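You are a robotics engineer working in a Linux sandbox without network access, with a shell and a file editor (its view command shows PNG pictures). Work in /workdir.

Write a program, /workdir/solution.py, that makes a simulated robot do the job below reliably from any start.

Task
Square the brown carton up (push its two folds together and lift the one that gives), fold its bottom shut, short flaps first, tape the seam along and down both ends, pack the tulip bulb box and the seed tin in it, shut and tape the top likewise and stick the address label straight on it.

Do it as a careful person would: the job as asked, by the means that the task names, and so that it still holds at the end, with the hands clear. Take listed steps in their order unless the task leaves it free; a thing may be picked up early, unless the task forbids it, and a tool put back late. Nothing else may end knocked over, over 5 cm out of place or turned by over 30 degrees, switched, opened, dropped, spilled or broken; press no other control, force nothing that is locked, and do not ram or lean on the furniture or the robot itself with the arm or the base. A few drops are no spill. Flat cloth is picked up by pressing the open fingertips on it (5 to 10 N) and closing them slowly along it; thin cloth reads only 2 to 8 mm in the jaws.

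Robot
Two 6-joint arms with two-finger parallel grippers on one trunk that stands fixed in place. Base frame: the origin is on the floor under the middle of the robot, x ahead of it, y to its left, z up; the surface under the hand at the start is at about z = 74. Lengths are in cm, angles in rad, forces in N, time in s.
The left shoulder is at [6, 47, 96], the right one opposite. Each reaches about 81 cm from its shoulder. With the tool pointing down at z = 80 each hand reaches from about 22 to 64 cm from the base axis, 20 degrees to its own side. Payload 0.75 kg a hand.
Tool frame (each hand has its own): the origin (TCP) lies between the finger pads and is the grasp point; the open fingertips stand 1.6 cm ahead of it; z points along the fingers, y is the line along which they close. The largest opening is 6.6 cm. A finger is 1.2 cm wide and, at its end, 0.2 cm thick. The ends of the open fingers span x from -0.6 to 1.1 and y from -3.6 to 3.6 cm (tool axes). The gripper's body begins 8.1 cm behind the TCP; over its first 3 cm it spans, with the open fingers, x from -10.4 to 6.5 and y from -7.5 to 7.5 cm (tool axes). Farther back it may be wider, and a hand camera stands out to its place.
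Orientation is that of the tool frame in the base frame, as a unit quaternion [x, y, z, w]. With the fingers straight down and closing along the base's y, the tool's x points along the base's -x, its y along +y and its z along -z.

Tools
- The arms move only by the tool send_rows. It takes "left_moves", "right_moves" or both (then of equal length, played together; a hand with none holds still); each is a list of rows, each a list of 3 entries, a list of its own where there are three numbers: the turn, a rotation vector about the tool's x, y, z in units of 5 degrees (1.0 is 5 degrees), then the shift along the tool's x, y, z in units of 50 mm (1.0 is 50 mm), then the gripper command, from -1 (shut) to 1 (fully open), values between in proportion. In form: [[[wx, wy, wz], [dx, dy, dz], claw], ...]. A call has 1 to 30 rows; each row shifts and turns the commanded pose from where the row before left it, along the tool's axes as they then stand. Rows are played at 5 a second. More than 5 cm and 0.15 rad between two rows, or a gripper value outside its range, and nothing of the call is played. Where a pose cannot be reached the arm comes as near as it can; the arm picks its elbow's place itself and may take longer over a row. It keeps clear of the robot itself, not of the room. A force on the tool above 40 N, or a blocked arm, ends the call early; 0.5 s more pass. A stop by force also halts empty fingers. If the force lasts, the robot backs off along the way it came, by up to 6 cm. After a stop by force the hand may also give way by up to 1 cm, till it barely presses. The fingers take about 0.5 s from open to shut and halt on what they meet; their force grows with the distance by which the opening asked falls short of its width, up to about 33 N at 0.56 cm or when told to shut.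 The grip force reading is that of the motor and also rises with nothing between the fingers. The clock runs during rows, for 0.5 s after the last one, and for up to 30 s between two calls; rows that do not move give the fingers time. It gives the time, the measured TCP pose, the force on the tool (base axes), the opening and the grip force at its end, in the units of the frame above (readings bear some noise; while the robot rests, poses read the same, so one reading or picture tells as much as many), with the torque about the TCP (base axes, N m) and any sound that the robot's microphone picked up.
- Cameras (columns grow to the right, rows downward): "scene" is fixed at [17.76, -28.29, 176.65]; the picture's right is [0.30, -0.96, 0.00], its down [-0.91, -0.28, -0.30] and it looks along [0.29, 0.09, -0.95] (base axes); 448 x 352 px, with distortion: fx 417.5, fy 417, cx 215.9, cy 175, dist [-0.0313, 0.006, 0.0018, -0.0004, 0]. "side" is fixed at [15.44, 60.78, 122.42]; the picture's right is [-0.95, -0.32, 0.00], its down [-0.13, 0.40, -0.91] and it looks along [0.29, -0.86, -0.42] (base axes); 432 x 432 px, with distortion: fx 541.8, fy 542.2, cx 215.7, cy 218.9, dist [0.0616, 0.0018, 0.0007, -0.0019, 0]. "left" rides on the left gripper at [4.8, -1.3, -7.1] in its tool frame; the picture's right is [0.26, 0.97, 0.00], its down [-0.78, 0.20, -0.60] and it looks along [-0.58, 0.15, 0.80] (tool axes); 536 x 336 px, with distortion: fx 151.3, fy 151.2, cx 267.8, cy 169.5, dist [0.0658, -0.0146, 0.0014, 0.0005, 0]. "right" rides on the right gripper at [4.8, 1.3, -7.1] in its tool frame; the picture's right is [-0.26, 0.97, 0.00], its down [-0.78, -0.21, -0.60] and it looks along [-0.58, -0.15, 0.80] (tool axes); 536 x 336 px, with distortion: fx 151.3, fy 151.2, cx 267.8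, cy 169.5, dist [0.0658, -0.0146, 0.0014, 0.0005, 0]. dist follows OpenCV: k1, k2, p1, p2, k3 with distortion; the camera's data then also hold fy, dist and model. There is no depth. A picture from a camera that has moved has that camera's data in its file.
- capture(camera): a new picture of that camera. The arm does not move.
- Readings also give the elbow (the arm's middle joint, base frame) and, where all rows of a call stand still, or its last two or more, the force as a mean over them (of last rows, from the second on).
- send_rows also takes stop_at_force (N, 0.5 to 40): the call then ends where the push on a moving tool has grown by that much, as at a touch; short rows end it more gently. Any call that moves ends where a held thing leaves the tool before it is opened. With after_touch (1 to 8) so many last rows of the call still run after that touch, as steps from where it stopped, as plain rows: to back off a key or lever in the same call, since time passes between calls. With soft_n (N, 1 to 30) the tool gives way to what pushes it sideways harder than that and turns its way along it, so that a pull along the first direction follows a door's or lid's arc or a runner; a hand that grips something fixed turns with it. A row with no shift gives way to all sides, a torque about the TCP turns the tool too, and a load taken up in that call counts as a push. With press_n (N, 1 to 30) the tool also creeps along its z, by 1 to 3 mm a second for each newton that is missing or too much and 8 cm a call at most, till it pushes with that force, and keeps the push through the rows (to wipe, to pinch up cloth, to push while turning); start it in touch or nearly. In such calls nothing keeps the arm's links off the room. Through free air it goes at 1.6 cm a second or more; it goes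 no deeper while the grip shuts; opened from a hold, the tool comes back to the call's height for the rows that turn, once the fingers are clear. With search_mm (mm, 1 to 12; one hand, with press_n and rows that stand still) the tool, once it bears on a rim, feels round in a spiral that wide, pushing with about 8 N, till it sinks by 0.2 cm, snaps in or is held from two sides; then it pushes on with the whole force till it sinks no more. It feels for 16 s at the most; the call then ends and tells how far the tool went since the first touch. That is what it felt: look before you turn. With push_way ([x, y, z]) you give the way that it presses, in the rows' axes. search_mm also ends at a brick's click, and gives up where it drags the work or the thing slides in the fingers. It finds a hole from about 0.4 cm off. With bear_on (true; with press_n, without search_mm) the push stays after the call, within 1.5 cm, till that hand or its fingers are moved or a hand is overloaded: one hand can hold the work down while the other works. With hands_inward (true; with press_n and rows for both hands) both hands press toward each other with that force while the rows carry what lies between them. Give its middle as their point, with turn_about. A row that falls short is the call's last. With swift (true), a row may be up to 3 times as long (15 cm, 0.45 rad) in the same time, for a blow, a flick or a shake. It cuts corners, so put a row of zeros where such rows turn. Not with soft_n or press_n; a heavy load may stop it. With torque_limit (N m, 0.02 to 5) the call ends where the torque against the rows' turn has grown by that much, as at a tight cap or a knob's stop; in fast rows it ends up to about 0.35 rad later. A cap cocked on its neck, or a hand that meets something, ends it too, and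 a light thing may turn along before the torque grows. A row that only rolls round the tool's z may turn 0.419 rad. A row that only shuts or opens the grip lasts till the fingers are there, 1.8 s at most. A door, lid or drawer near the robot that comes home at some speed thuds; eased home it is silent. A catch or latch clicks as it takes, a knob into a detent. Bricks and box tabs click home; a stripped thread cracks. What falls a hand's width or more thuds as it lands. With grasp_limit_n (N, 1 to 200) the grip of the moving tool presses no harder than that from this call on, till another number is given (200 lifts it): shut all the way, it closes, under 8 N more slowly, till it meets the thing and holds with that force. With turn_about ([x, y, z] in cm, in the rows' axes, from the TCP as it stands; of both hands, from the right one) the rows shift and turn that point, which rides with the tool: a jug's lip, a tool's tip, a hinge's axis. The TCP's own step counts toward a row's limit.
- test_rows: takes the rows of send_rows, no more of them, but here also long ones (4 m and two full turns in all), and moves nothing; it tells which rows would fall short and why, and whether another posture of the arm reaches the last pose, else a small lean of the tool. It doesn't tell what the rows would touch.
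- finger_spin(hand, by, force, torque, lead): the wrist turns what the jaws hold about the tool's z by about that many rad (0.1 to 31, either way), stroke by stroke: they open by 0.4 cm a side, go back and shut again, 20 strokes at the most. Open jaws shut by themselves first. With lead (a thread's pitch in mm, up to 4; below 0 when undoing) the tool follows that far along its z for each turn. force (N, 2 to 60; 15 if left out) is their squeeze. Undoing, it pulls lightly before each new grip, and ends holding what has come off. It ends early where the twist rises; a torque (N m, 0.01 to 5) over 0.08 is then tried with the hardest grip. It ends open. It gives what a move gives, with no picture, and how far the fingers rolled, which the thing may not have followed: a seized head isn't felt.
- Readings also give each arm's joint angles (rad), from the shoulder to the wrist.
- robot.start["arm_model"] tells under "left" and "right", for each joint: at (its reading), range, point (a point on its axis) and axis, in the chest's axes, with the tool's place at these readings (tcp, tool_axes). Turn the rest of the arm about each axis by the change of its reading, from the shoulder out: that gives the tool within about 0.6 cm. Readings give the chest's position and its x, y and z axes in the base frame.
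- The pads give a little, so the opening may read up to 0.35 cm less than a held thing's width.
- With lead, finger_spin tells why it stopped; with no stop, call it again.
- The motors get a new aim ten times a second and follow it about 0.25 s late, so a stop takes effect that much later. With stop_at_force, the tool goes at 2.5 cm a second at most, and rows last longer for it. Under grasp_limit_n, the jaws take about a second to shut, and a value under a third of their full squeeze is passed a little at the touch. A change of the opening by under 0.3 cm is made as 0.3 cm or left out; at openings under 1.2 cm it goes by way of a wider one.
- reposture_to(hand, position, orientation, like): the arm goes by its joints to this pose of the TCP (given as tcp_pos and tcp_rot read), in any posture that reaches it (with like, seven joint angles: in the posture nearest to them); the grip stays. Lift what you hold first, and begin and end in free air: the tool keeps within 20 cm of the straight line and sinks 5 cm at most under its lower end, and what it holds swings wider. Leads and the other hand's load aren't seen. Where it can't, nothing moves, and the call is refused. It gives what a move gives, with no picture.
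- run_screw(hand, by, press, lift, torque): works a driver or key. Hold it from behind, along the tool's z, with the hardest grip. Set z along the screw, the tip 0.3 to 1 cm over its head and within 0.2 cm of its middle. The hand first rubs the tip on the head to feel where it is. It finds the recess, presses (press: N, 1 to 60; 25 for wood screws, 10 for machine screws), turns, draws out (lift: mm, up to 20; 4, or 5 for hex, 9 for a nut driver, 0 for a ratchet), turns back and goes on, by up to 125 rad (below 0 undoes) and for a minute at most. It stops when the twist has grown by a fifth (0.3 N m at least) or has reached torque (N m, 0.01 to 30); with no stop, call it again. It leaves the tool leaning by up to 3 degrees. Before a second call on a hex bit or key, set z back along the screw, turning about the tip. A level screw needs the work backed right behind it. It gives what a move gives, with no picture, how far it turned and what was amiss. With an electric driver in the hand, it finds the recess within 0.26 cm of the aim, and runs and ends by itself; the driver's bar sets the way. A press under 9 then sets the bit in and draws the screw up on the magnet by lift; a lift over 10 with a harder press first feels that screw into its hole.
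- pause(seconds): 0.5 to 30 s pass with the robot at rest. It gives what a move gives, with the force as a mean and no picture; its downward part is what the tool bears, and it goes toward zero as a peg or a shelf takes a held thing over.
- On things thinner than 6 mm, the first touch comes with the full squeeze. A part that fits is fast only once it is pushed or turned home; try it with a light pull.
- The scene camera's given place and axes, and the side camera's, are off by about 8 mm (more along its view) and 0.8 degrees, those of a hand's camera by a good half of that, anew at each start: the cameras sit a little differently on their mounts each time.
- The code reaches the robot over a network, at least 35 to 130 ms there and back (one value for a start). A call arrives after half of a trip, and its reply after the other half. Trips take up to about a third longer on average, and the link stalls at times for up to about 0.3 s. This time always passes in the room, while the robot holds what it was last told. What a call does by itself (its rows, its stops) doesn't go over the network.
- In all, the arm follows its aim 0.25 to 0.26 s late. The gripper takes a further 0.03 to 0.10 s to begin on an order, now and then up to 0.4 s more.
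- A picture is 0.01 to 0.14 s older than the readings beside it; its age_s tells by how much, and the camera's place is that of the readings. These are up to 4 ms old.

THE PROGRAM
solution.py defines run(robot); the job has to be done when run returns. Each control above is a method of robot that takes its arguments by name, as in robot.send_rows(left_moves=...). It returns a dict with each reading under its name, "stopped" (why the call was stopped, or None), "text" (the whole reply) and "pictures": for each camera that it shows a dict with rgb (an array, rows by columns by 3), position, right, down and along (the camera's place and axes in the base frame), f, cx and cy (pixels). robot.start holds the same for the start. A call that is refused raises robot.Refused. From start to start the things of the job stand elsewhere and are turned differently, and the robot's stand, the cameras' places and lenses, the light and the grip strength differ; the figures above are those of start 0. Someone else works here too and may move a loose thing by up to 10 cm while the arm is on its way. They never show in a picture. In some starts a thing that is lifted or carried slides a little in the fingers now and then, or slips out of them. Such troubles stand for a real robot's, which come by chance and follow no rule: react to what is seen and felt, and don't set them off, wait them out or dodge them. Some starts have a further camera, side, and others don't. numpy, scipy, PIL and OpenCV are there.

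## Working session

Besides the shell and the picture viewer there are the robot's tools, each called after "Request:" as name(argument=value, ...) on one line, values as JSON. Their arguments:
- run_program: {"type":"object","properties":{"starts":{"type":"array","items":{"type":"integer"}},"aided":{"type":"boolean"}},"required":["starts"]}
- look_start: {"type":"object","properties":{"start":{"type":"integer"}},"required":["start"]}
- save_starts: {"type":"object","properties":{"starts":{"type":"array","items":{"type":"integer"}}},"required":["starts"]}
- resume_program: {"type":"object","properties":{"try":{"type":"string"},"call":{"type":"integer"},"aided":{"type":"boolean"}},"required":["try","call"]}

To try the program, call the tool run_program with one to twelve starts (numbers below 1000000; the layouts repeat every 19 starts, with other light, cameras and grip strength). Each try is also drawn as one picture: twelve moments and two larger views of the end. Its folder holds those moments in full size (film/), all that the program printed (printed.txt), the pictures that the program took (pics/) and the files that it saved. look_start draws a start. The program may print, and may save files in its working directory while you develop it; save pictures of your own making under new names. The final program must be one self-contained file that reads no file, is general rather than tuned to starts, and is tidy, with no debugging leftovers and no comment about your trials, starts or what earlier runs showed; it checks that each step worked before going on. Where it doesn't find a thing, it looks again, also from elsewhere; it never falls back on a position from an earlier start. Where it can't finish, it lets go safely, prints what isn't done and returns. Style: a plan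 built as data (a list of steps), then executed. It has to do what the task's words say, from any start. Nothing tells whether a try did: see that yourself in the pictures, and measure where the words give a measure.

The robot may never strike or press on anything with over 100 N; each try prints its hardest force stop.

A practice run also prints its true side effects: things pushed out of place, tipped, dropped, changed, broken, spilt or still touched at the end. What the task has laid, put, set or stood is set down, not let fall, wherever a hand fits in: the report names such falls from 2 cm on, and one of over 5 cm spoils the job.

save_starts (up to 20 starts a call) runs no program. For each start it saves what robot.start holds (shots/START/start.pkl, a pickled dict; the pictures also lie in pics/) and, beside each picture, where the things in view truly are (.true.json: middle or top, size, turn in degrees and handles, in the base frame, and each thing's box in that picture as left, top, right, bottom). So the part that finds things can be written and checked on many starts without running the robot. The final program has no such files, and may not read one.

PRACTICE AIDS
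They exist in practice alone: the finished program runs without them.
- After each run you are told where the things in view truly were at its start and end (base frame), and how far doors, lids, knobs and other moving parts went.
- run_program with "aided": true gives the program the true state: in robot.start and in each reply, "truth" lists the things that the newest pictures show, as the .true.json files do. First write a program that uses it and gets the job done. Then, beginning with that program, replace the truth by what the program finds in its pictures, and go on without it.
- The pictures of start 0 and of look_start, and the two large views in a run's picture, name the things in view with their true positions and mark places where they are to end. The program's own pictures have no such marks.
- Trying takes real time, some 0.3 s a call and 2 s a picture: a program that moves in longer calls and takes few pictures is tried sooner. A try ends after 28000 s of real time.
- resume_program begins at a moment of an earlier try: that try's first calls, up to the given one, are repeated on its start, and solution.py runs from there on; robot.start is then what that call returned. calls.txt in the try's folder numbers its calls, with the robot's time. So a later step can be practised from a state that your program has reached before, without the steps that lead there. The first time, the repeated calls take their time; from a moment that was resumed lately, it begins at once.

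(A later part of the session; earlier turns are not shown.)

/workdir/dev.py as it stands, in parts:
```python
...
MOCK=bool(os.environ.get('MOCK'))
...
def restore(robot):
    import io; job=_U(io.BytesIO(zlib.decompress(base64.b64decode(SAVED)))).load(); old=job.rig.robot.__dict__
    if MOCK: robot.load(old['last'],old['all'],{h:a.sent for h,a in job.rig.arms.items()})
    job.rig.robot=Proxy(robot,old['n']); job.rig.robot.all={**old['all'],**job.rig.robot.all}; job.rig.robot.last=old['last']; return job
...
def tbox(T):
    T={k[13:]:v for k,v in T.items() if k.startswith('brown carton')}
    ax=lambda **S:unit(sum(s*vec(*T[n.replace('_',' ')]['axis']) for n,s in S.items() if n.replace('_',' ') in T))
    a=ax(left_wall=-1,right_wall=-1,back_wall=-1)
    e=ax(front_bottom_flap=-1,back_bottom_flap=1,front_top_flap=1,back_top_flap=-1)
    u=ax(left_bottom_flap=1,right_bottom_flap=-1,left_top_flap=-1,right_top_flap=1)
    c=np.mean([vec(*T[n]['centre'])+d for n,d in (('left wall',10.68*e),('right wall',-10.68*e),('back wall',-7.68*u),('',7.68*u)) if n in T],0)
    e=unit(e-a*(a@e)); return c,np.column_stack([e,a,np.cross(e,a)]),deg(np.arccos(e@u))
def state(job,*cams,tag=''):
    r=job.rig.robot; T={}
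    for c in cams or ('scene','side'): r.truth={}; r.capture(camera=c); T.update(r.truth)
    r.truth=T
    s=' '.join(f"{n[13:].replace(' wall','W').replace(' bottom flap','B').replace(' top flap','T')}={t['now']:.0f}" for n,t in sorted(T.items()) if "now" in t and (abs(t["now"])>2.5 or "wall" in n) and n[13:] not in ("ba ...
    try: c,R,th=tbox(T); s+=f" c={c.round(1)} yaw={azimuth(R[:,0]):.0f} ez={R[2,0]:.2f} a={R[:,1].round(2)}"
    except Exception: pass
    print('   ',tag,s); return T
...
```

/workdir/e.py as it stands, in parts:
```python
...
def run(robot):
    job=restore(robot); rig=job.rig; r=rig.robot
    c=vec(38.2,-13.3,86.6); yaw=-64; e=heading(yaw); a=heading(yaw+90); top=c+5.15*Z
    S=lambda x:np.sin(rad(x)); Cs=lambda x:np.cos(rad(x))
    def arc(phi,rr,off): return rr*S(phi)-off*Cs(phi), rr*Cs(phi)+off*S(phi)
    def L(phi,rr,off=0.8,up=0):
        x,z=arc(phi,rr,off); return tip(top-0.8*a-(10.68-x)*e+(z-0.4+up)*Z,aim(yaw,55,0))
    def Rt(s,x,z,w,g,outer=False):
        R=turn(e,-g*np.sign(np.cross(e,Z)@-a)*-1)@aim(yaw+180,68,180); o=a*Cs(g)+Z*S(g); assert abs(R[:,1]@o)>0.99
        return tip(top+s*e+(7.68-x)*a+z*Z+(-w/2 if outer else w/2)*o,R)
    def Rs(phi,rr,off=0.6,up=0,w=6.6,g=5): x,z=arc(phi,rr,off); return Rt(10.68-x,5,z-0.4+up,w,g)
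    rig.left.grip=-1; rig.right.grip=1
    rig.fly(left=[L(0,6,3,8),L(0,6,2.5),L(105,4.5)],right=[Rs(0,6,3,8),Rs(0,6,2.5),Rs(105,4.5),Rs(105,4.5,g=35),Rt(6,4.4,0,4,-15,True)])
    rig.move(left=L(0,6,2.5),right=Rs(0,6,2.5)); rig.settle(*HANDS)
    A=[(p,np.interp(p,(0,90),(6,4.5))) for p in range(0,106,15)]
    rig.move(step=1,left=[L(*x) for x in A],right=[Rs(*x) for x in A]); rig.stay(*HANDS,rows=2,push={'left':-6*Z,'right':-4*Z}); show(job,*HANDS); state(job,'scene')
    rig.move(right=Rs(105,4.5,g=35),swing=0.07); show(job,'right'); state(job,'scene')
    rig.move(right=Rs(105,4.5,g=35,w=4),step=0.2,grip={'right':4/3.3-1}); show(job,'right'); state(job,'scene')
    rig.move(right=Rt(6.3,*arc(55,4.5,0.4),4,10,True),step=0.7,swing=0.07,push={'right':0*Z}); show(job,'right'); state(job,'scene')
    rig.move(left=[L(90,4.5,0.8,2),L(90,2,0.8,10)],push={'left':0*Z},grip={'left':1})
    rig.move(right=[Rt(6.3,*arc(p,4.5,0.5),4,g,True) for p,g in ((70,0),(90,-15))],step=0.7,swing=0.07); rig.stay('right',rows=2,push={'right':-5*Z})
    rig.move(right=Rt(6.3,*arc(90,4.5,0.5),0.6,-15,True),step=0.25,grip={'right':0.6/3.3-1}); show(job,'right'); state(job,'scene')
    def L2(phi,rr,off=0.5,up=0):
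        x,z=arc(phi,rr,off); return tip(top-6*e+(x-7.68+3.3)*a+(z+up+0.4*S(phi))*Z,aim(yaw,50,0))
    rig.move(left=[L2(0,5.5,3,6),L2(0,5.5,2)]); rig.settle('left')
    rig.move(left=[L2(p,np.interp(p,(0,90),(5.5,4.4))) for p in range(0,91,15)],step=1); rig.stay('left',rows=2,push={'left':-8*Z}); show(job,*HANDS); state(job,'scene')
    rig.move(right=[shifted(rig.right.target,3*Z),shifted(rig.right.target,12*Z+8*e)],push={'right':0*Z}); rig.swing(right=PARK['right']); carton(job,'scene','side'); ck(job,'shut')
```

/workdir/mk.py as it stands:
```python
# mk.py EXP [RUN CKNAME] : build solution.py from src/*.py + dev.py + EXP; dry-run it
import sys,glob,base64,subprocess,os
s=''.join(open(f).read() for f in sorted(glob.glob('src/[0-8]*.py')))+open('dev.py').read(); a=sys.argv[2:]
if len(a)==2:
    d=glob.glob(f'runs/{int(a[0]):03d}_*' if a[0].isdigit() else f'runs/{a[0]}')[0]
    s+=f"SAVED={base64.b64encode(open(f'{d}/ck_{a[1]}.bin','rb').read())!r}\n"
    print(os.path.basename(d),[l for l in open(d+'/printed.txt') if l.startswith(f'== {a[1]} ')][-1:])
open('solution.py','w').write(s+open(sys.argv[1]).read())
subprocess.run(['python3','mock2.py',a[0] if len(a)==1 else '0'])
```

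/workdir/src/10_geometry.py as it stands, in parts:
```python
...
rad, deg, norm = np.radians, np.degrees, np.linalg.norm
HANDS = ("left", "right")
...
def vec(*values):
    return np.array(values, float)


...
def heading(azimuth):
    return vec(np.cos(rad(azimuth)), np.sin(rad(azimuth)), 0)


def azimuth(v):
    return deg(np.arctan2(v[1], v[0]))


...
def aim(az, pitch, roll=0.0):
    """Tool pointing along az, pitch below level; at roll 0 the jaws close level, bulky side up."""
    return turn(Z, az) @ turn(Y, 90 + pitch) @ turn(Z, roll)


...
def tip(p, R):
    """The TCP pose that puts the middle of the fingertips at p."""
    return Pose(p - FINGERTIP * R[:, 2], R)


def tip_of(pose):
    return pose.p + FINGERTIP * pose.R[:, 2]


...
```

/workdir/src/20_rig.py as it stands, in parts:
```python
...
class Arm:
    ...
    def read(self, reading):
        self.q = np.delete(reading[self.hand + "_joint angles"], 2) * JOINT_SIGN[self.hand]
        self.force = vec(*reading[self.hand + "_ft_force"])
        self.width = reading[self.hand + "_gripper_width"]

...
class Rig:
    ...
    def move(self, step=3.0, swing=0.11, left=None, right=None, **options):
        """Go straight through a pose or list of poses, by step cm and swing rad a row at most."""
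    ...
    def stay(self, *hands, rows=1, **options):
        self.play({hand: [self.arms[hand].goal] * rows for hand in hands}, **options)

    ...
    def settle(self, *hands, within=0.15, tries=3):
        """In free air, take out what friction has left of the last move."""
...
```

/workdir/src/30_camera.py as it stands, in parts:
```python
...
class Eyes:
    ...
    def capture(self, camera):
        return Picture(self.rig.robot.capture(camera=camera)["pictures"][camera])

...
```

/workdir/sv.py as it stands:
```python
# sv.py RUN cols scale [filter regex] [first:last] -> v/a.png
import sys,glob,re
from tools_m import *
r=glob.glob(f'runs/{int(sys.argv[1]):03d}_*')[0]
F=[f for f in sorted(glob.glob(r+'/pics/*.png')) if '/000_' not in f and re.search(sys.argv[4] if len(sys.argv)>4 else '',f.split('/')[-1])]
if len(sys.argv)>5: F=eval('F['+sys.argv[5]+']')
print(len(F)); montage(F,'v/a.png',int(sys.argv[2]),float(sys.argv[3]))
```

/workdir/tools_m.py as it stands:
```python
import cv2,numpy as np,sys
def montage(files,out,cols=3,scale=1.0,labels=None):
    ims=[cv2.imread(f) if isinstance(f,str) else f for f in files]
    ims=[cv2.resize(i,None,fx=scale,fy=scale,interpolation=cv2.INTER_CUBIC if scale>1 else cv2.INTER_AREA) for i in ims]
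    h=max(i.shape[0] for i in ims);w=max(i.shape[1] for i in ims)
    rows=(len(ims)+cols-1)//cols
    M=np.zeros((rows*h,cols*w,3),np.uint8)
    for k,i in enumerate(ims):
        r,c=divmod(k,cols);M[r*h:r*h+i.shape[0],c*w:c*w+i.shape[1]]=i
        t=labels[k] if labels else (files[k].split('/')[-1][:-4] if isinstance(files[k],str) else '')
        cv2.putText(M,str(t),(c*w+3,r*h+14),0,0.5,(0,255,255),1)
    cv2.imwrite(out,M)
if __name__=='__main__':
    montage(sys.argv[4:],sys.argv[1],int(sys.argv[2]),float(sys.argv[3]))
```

```bash
cd /workdir && cat > fv.py <<'E'
# fv.py RUN slice [x0 y0 x1 y1] [scale] : film frames -> v/a.png
import sys,glob
from PIL import Image,ImageDraw
r=glob.glob(f'runs/{int(sys.argv[1]):03d}_*')[0]; F=eval('sorted(glob.glob(r+"/film/*.png"))['+sys.argv[2]+']')
b=tuple(map(int,sys.argv[3:7])) if len(sys.argv)>6 else (150,60,520,330); k=float(sys.argv[7]) if len(sys.argv)>7 else 1
w,h=int((b[2]-b[0])*k),int((b[3]-b[1])*k); n=min(4,len(F)); im=Image.new('RGB',(w*n,h*((len(F)+n-1)//n)))
for i,f in enumerate(F):
    t=Image.open(f).crop(b).resize((w,h),Image.LANCZOS); ImageDraw.Draw(t).text((2,2),f.split('/')[-1],fill='yellow'); im.paste(t,(w*(i%n),h*(i//n)))
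im.save('v/a.png')
E
python3 fv.py 45 0:4; sed -n 124,132p runs/045_start4/calls.txt
```

```text
124 196.2 s send_rows
125 197.4 s send_rows
126 198.3 s send_rows
127 199.3 s send_rows
128 200.3 s send_rows
129 204.1 s send_rows
130 205.3 s send_rows
131 205.3 s capture
132 207.6 s send_rows
```

View /workdir/v/a.png

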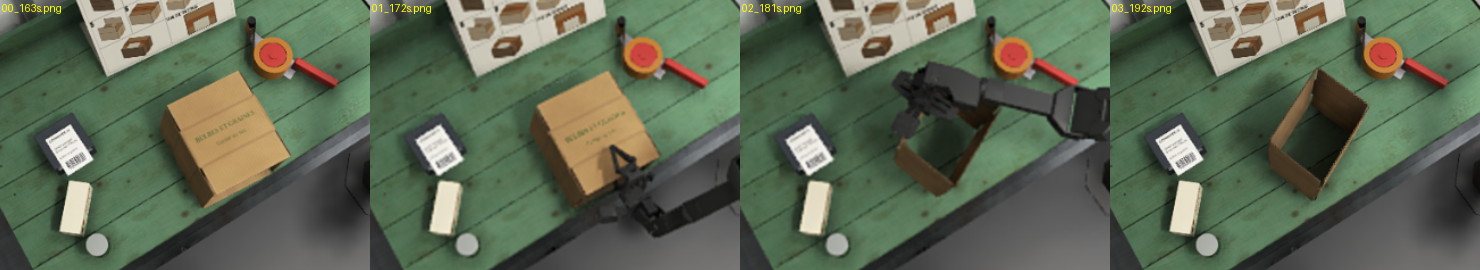

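```bash
cd /workdir && python3 fv.py 45 4:8
```

```text
(no output)
```

View /workdir/v/a.png

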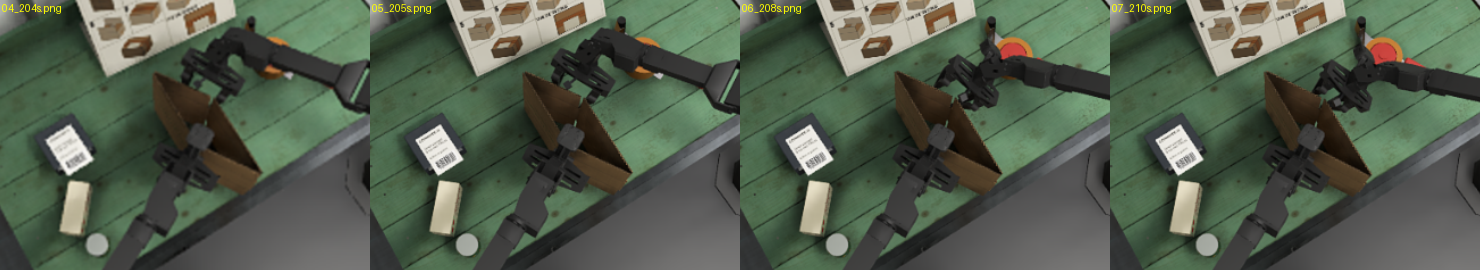

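```bash
cd /workdir && cp e.py e_flaps.py && python3 - <<'E'
s=open('e.py').read()
i=s.index("    rig.move(step=1,left=[L(*x)")
s=s[:i]+'''    state(job,'scene')
    for x in [(0,6,1.6)]+A[:4]:
        rig.move(step=1,left=L(*x),right=Rs(*x)); T=state(job,'scene'); r.capture(camera='right'); r.capture(camera='left')
        c2,R,th=tbox(r.all); print([(R.T@(tip_of(arm.pose)-c2)).round(1) for arm in (rig.left,rig.right)],rig.left.force,rig.right.force)
'''
open('e.py','w').write(s)
E
python3 mk.py e.py 42 stand
```

```text
mock ok, calls 10 rows 66 min room 0.531
042_start4 ['== stand call 123 t 192.3\n']
```

Request:
resume_program(try="042_start4", call=123, aided=true)

```text
start 4: the program ran to its end; ended at 206 s after 26 calls; force stops 0; side effects: order carton right bottom is still touched; order carton left bottom is still touched; order carton back bottom is still touched; picture: runs/046_start4/film.png
truly, at the start (base frame, cm): brown carton middle [36.9, -9.4, 74.2], turned -96.0 degrees; tulip bulb box middle [34.3, 11.4, 77.5], turned -30.0 degrees; brown carton inside top [32.4, -8.9, 81.8], turned -96.0 degrees; seed tin middle [30.4, 23.0, 77.7], turned 141.0 degrees; address label middle [55.1, 17.2, 81.5], turned -88.0 degrees; brown carton left wall middle [37.2, -6.4, 74.8], turned to 2.0 degrees (shut 90.0, open 0.0); brown carton left bottom flap middle [28.8, -5.5, 74.8], turned to 0.0 degrees (shut 90.0, open 0.0); brown carton front bottom flap middle [28.0, -8.4, 74.2], turned to 0.0 degrees (shut 90.0, open 0.0); brown carton back wall middle [35.3, -24.3, 75.1], turned to 178.0 degrees (shut 90.0, open 0.0); brown carton left top flap middle [45.6, -7.3, 74.8], turned to 0.0 degrees (shut 90.0, open 0.0); brown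 carton back bottom flap middle [26.4, -23.3, 75.1], turned to 0.0 degrees (shut 90.0, open 0.0); brown carton front top flap middle [45.7, -10.3, 74.2], turned to 0.0 degrees (shut 90.0, open 0.0); brown carton right wall middle [35.0, -27.3, 74.4], turned to 2.0 degrees (shut 90.0, open 0.0); brown carton back top flap middle [44.1, -25.2, 75.1], turned to 0.0 degrees (shut 90.0, open 0.0); brown carton right bottom flap middle [26.5, -26.4, 74.4], turned to -0.0 degrees (shut 90.0, open 0.0); label feeder middle [57.7, 17.3, 77.7], turned -88.0 degrees
truly, at the end (base frame, cm): brown carton middle [30.6, -17.0, 86.6], turned -18.0 degrees; tulip bulb box middle [41.5, 23.2, 77.5], turned -40.0 degrees; brown carton inside top [32.9, -9.7, 91.1], turned -18.0 degrees; seed tin middle [30.4, 23.0, 77.7], turned 141.0 degrees; address label middle [55.1, 17.2, 81.5], turned -88.0 degrees; brown carton right bottom flap middle [47.3, -16.6, 95.1], turned to 4.4 degrees (shut 90.0, open 0.0); brown carton left bottom flap middle [27.4, -10.2, 95.1], turned to 3.2 degrees (shut 90.0, open 0.0); brown carton back bottom flap middle [44.1, -9.8, 95.5], turned to -1.3 degrees (shut 90.0, open 0.0); brown carton right wall middle [47.4, -16.8, 86.6], turned to 44.5 degrees (shut 90.0, open 0.0); brown carton front bottom flap middle [30.6, -17.0, 95.5], turned to -1.0 degrees (shut 90.0, open 0.0); brown carton left wall middle [27.3, -10.0, 86.6], turned to 44.5 degrees (shut 90.0, open 0.0); brown carton back wall middle [44.1, -9.9, 86.6], turned to 135.5 degrees (shut 90.0, open 0.0); brown carton right top flap middle [47.4, -16.8, 78.2], turned to 0.3 degrees (shut 90.0, open 0.0); brown carton left top flap middle [27.3, -10.0, 78.2], turned to -0.0 degrees (shut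 90.0, open 0.0); brown carton back top flap middle [44.1, -9.9, 77.8], turned to 0.1 degrees (shut 90.0, open 0.0); brown carton front top flap middle [30.6, -16.9, 77.8], turned to 1.0 degrees (shut 90.0, open 0.0)
truly, parts that move: brown carton left wall turns from 90 (shut) to 0 (open) degrees: 2 at the start, 2 to 82.7 on the way, 44.5 at the end; brown carton left bottom flap turns from 90 (shut) to 0 (open) degrees: 0 at the start, 0 to 5.9 on the way, 3.2 at the end; brown carton front bottom flap turns from 90 (shut) to 0 (open) degrees: 0 at the start, -1 to 0.1 on the way, -1 at the end; brown carton back wall turns from 90 (shut) to 0 (open) degrees: 178 at the start, 97.3 to 178 on the way, 135.5 at the end; brown carton left top flap turns from 90 (shut) to 0 (open) degrees: 0 at the start, 0 to 0 on the way, -0 at the end; brown carton back bottom flap turns from 90 (shut) to 0 (open) degrees: 0 at the start, -1.3 to 1.4 on the way, -1.3 at the end; brown carton front top flap turns from 90 (shut) to 0 (open) degrees: 0 at the start, 0 to 1.2 on the way, 1 at the end; brown carton right wall turns from 90 (shut) to 0 (open) degrees: 2 at the start, 2 to 82.7 on the way, 44.5 at the end
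     leftW=83 c=[ 38.2 -13.2  86.6] yaw=-64 ez=0.00 a=[ 0.  0. -1.]
     leftW=83 c=[ 38.2 -13.2  86.6] yaw=-64 ez=0.00 a=[ 0.  0. -1.]
[array([-12.2, -10.9,  -0.7]), array([ 12.6, -11.6,   6.2])] [-2.8  4.4 -1.2] [8.1 3.  0.7]
     leftW=83 c=[ 38.5 -12.5  86.6] yaw=-61 ez=0.00 a=[ 0.  0. -1.]
[array([-11. , -10.9,  -0.6]), array([ 12.4, -11.5,   4.8])] [-3.2  5.4 -1.2] [5.8 2.3 0.9]
     leftB=6 leftW=73 rightB=7 c=[ 36.9 -13.8  86.6] yaw=-43 ez=0.00 a=[ 0.  0. -1.]
[array([ -9. , -10.7,   4.2]), array([ 12.5, -11. ,   2.8])] [-3.6  6.3 -0.9] [ 1.8 -0.3 -1.1]
     leftB=5 leftW=53 rightB=5 c=[ 37.2 -13.4  86.6] yaw=-25 ez=0.00 a=[ 0.  0. -1.]
[array([ -6.3, -10.1,   5.5]), array([ 11.5, -10.8,  -0.6])] [-3.4  7.  -1.2] [5.6 1.3 1.7]
     leftB=3 leftW=44 rightB=4 c=[ 37.3 -13.4  86.6] yaw=-18 ez=0.00 a=[ 0.  0. -1.]
[array([-5. , -9.7,  5.2]), array([10.7, -9.7, -1.4])] [-3.4  8.1  1.5] [5.1 1.5 1.3]
```

```bash
cd /workdir && python3 sv.py 46 3 0.9 'right|left' :6
```

```text
6
```

View /workdir/v/a.png

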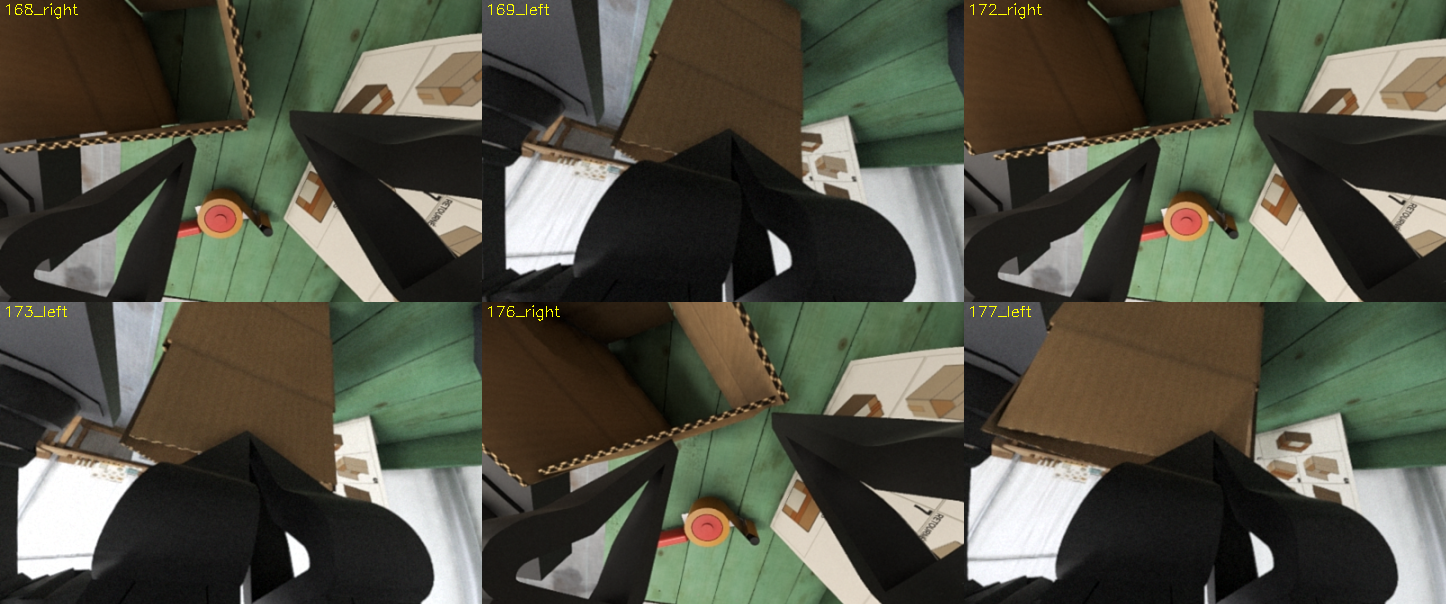

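```bash
cd /workdir
cat > e.py <<'E'
@safe
def run(robot):
    job=restore(robot); rig=job.rig; r=rig.robot
    c=vec(38.2,-13.35,86.6); yaw=-63; e=heading(yaw); a=heading(yaw+90)
    def rep(t):
        r.capture(camera='scene'); T=r.all; c2,R,th=tbox(T); A=rig.right; err=tip_of(A.pose)-tip_of(A.target)
        print(t,'tip in box',(R.T@(tip_of(A.pose)-c2)).round(2),'err e,a,z',vec(err@e,err@a,err[2]).round(2),'F',vec(A.force@e,A.force@a,A.force[2]).round(1),'box',vec((c2-c)@e,(c2-c)@a).round(2),round(azimuth(R[:,0]),1),T['brown carton right bottom flap']['now'])
    for roll,p in ((90,75),(180,75)):
        P=lambda s,d,z:tip(c+s*e+d*a+(4.75+z)*Z,aim(yaw+180,p,roll))
        rig.move(right=[P(6,-2,12),P(6,-2,4)]); rig.settle('right'); rep('free'); rig.move(right=P(6,-2,-1.2),step=0.7); rig.stay('right',rows=2,push={'right':-12*Z}); rep('down')
        for s,d in ((6,-1),(6,0),(6,-2),(6,-3),(6,-2),(7,-2),(8,-2),(6,-2),(5,-2),(6,-2)):
            rig.move(right=P(s,d,-1.2),step=0.5); rep((s,d))
        rig.move(right=P(6,-2,12),push={'right':0*Z})
E
python3 mk.py e.py 42 short
```

```text
mock ok, calls 34 rows 113 min room 0.678
042_start4 ['== short call 135 t 206.9\n']
```

Request:
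resume_program(try="042_start4", call=135, aided=true)

```text
start 4: the program ran to its end; ended at 248 s after 55 calls; force stops 0; side effects: none; picture: runs/047_start4/film.png
truly, at the start (base frame, cm): brown carton middle [36.9, -9.4, 74.2], turned -96.0 degrees; tulip bulb box middle [34.3, 11.4, 77.5], turned -30.0 degrees; brown carton inside top [32.4, -8.9, 81.8], turned -96.0 degrees; seed tin middle [30.4, 23.0, 77.7], turned 141.0 degrees; address label middle [55.1, 17.2, 81.5], turned -88.0 degrees; brown carton left wall middle [37.2, -6.4, 74.8], turned to 2.0 degrees (shut 90.0, open 0.0); brown carton left bottom flap middle [28.8, -5.5, 74.8], turned to 0.0 degrees (shut 90.0, open 0.0); brown carton front bottom flap middle [28.0, -8.4, 74.2], turned to 0.0 degrees (shut 90.0, open 0.0); brown carton back wall middle [35.3, -24.3, 75.1], turned to 178.0 degrees (shut 90.0, open 0.0); brown carton left top flap middle [45.6, -7.3, 74.8], turned to 0.0 degrees (shut 90.0, open 0.0); brown carton back bottom flap middle [26.4, -23.3, 75.1], turned to 0.0 degrees (shut 90.0, open 0.0); brown carton front top flap middle [45.7, -10.3, 74.2], turned to 0.0 degrees (shut 90.0, open 0.0); brown carton right wall middle [35.0, -27.3, 74.4], turned to 2.0 degrees (shut 90.0, open 0.0); brown carton back top flap middle [44.1, -25.2, 75.1], turned to 0.0 degrees (shut 90.0, open 0.0); brown carton right bottom flap middle [26.5, -26.4, 74.4], turned to -0.0 degrees (shut 90.0, open 0.0); label feeder middle [57.7, 17.3, 77.7], turned -88.0 degrees
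truly, at the end (base frame, cm): brown carton middle [32.7, -20.7, 86.6], turned -72.0 degrees; tulip bulb box middle [41.5, 23.2, 77.5], turned -40.0 degrees; brown carton inside top [39.9, -18.3, 91.1], turned -72.0 degrees; seed tin middle [30.4, 23.0, 77.7], turned 141.0 degrees; address label middle [55.1, 17.2, 81.5], turned -88.0 degrees; brown carton front bottom flap middle [32.7, -20.7, 95.5], turned to 0.7 degrees (shut 90.0, open 0.0); brown carton back bottom flap middle [47.5, -16.5, 95.5], turned to -1.4 degrees (shut 90.0, open 0.0); brown carton right bottom flap middle [42.5, -25.3, 92.7], turned to 68.1 degrees (shut 90.0, open 0.0); brown carton left bottom flap middle [37.5, -11.4, 93.6], turned to 53.1 degrees (shut 90.0, open 0.0); brown carton left wall middle [36.7, -8.5, 86.6], turned to 87.3 degrees (shut 90.0, open 0.0); brown carton back wall middle [47.5, -16.5, 86.6], turned to 92.7 degrees (shut 90.0, open 0.0); brown carton right wall middle [43.4, -28.8, 86.6], turned to 87.3 degrees (shut 90.0, open 0.0); brown carton left top flap middle [36.7, -8.5, 78.2], turned to -0.0 degrees (shut 90.0, open 0.0); brown carton front top flap middle [32.8, -20.7, 77.8], turned to 1.4 degrees (shut 90.0, open 0.0); brown carton back top flap middle [47.4, -16.5, 77.8], turned to 1.3 degrees (shut 90.0, open 0.0); brown carton right top flap middle [43.4, -28.7, 78.2], turned to 0.3 degrees (shut 90.0, open 0.0)
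truly, parts that move: brown carton left wall turns from 90 (shut) to 0 (open) degrees: 2 at the start, 2 to 87.8 on the way, 87.3 at the end; brown carton left bottom flap turns from 90 (shut) to 0 (open) degrees: 0 at the start, 0 to 53.3 on the way, 53.1 at the end; brown carton front bottom flap turns from 90 (shut) to 0 (open) degrees: 0 at the start, -2.3 to 0.7 on the way, 0.7 at the end; brown carton back wall turns from 90 (shut) to 0 (open) degrees: 178 at the start, 92.2 to 178 on the way, 92.7 at the end; brown carton left top flap turns from 90 (shut) to 0 (open) degrees: 0 at the start, 0 to 0 on the way, -0 at the end; brown carton back bottom flap turns from 90 (shut) to 0 (open) degrees: 0 at the start, -2.5 to 0 on the way, -1.4 at the end; brown carton front top flap turns from 90 (shut) to 0 (open) degrees: 0 at the start, -11.9 to 10.5 on the way, 1.4 at the end; brown carton right wall turns from 90 (shut) to 0 (open) degrees: 2 at the start, 2 to 87.8 on the way, 87.3 at the end
41] F [-0.4 -5.5  1.8] box [0.61 0.36] -64.5 121.5
(6, 0) tip in box [ 6.05 -2.07 -1.54] err e,a,z [ 0.83 -0.67 -1.48] F [-0.4 -6.9  2. ] box [0.79 0.89] -63.2 120.3
(6, -2) tip in box [ 5.82 -2.25 -1.6 ] err e,a,z [ 1.08 -0.5  -1.3 ] F [-0.1  6.1  1.9] box [ 1.41 -0.44] -67.6 118.2
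(6, -3) tip in box [ 5.61 -2.32 -1.7 ] err e,a,z [ 1.08 -0.52 -1.23] F [-0.4  7.1  1.7] box [ 1.72 -1.13] -70.1 116.8
(6, -2) tip in box [ 5.33 -2.33 -1.35] err e,a,z [ 0.92 -0.55 -1.22] F [ 1.  -6.4  2.2] box [ 1.8  -0.55] -70.1 115.8
(7, -2) tip in box [ 5.33 -2.25 -1.34] err e,a,z [ 0.62 -0.42 -1.3 ] F [-1.  -1.7  1.9] box [ 2.48 -0.48] -69.6 115.8
(8, -2) tip in box [ 5.32 -2.21 -1.44] err e,a,z [ 0.68 -0.54 -1.34] F [-1.   1.3  1.8] box [ 3.53 -0.56] -68.8 115.7
(6, -2) tip in box [ 3.92 -2.03 -1.5 ] err e,a,z [ 1.21 -0.48 -1.52] F [ 1.  -4.1  2.4] box [ 3.46 -0.59] -68.8 112.2
(5, -2) tip in box [ 2.59 -2.06 -1.63] err e,a,z [ 1.02 -0.46 -1.49] F [ 0.9 -5.   0.8] box [ 3.6 -0.6] -68.3 103.3
(6, -2) tip in box [ 2.56 -2.06 -1.64] err e,a,z [ 0.69 -0.31 -1.49] F [-1.   1.1  1.6] box [ 4.29 -0.45] -68.3 103.3
free tip in box [ 1.5  -8.81 -1.23] err e,a,z [-0.07 -0.01  0.06] F [-0.4  5.7  0.2] box [ 4.55 -0.66] -67.8 68.1
down tip in box [ 1.38 -4.26 -1.06] err e,a,z [0.09 0.01 0.71] F [-2.   3.5 36.1] box [ 4.8  -0.82] -67.8 70.9
(6, -1) tip in box [ 1.37 -4.21 -1.16] err e,a,z [ 0.13 -0.33  0.66] F [-1.  -6.1 24.1] box [ 4.85 -0.06] -67.8 71.2
(6, 0) tip in box [ 1.39 -4.1  -1.16] err e,a,z [ 0.2  -0.32  0.45] F [ 0.4 -8.6 22.5] box [4.92 0.95] -67.8 71.4
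(6, -2) tip in box [ 1.43 -4.2  -1.12] err e,a,z [ 0.21 -0.21  0.7 ] F [-4.4  4.2 20.7] box [ 4.9  -0.95] -68.8 71.4
(6, -3) tip in box [ 1.36 -4.14 -1.19] err e,a,z [ 0.01 -0.3   0.59] F [-3.5  4.2 19.5] box [ 4.79 -1.94] -68.8 71.6
(6, -2) tip in box [ 1.38 -4.12 -1.15] err e,a,z [ 0.16 -0.35  0.57] F [-1.2 -6.6 24.8] box [ 4.9  -1.07] -68.8 71.7
(7, -2) tip in box [ 1.4  -4.06 -1.21] err e,a,z [-0.8  -0.37  0.56] F [-5.  -1.2 24.4] box [ 4.92 -1.02] -68.8 71.8
(8, -2) tip in box [ 1.44 -4.06 -1.22] err e,a,z [-1.24 -0.27  0.67] F [-7.4  1.4 28.1] box [ 5.45 -0.81] -71.4 72.3
(6, -2) tip in box [ 1.32 -4.08 -1.31] err e,a,z [ 0.37 -0.16  0.58] F [-1.  -2.4 29.5] box [ 5.27 -0.67] -71.9 70.2
(5, -2) tip in box [ 1.32 -4.17 -1.21] err e,a,z [ 1.4  -0.04  0.62] F [ 2.9 -5.5 26.7] box [ 5.28 -0.64] -71.9 69.7
(6, -2) tip in box [ 1.31 -4.15 -1.23] err e,a,z [ 0.4  -0.04  0.62] F [-1.  -1.6 22.7] box [ 5.29 -0.62] -71.9 69.7
```

```bash
cd /workdir
cat > e.py <<'E'
@safe
def run(robot):
    job=restore(robot); rig=job.rig; r=rig.robot
    c=vec(38.2,-13.3,86.6); yaw=-64; th=83
    S=lambda x:np.sin(rad(x)); Cs=lambda x:np.cos(rad(x))
    first=True
    for kind,D,step in (('closed',0,2),('closed',1.5,2),('closed',-1.5,2),('closed',1.5,0.7),('two',0,2),('two',2,2),('two',-2,0.7),('pad',0,2),('pad',2,2),('pad',-2,0.7),('closed',3,2)):
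        w=yaw+(th-90)/2; e=heading(yaw); n=heading(w); a=heading(w+90)
        def P(s,phi,off=0.4,up=0,rr=6.3):
            x,z=rr*S(phi)-off*Cs(phi),rr*Cs(phi)+off*S(phi); R=aim(w+90+90*s,{'pad':72}.get(kind,60),0 if kind=='two' else 90*s)
            p=c+s*10.68*e-s*x*n+s*D/2*a+(4.75+z+up)*Z
            if kind=='pad': p=p-3.3*R[:,1]*np.sign(R[:,1]@n*s)
            return tip(p,R)
        both=lambda *A:dict(left=[P(-1,*x) for x in A],right=[P(1,*x) for x in A])
        rig.left.grip=rig.right.grip=-1 if kind=='closed' else 1
        (rig.fly if first else rig.move)(**both((0,3,8))); first=False
        rig.move(**both((0,2))); rig.settle(*HANDS,within=0.25)
        rig.move(step=step,hold=1,**both((0,0.4),(20,0.4),(40,0.4))); state(job,'scene',tag=f'{kind} {D} {step} from {th:.0f}')
        rig.move(**both((20,1),(0,2.5))); r.capture(camera='scene')
        if not MOCK: c,R,th=tbox(r.all); yaw=azimuth(R[:,0])
        rig.move(**both((0,3,8)))
E
python3 mk.py e.py 42 stand
```

```text
.2 -13.2  86.6] yaw=-64 ez=0.00 a=[ 0.  0. -1.]
    two 0 2 from 83 leftW=83 c=[ 38.2 -13.2  86.6] yaw=-64 ez=0.00 a=[ 0.  0. -1.]
    two 2 2 from 83 leftW=83 c=[ 38.2 -13.2  86.6] yaw=-64 ez=0.00 a=[ 0.  0. -1.]
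    two -2 0.7 from 83 leftW=83 c=[ 38.2 -13.2  86.6] yaw=-64 ez=0.00 a=[ 0.  0. -1.]

  File "solution.py", line 644, in run
    try: f(robot)
         ~^^^^^^^
  File "solution.py", line 677, in run
    rig.move(step=step,hold=1,**both((0,0.4),(20,0.4),(40,0.4))); state(job,'scene',tag=f'{kind} {D} {step} from {th:.0f}')
    ~~~~~~~~^^^^^^^^^^^^^^^^^^^^^^^^^^^^^^^^^^^^^^^^^^^^^^^^^^^^
  File "solution.py", line 277, in move
    raise Trouble(f"the {hand} hand cannot reach {path[i + 1].p.round()}")
<run_path>.Trouble: the left hand cannot reach [ 35.  -8. 100.]

042_start4 ['== stand call 123 t 192.3\n']
```

```bash
cd /workdir && ls && wc -l src/*.py dev.py mk.py e*.py
```

```text
a1.py
a2.py
a3.py
a4.py
a5.py
body.py
core.py
dev.py
e.py
e_flaps.py
e_long.py
e_square.py
e_stand.py
fv.py
lay.py
lib0.py
mk.py
mock.py
mock2.py
pics
reg.py
runs
shots
solution.py
src
start0
sv.py
t1.py
t2.py
tools_m.py
v
vt.py
  156 src/10_geometry.py
  193 src/20_rig.py
  223 src/30_camera.py
   86 dev.py
    9 mk.py
   21 e.py
   28 e_flaps.py
   16 e_long.py
   20 e_square.py
   24 e_stand.py
  776 total
```

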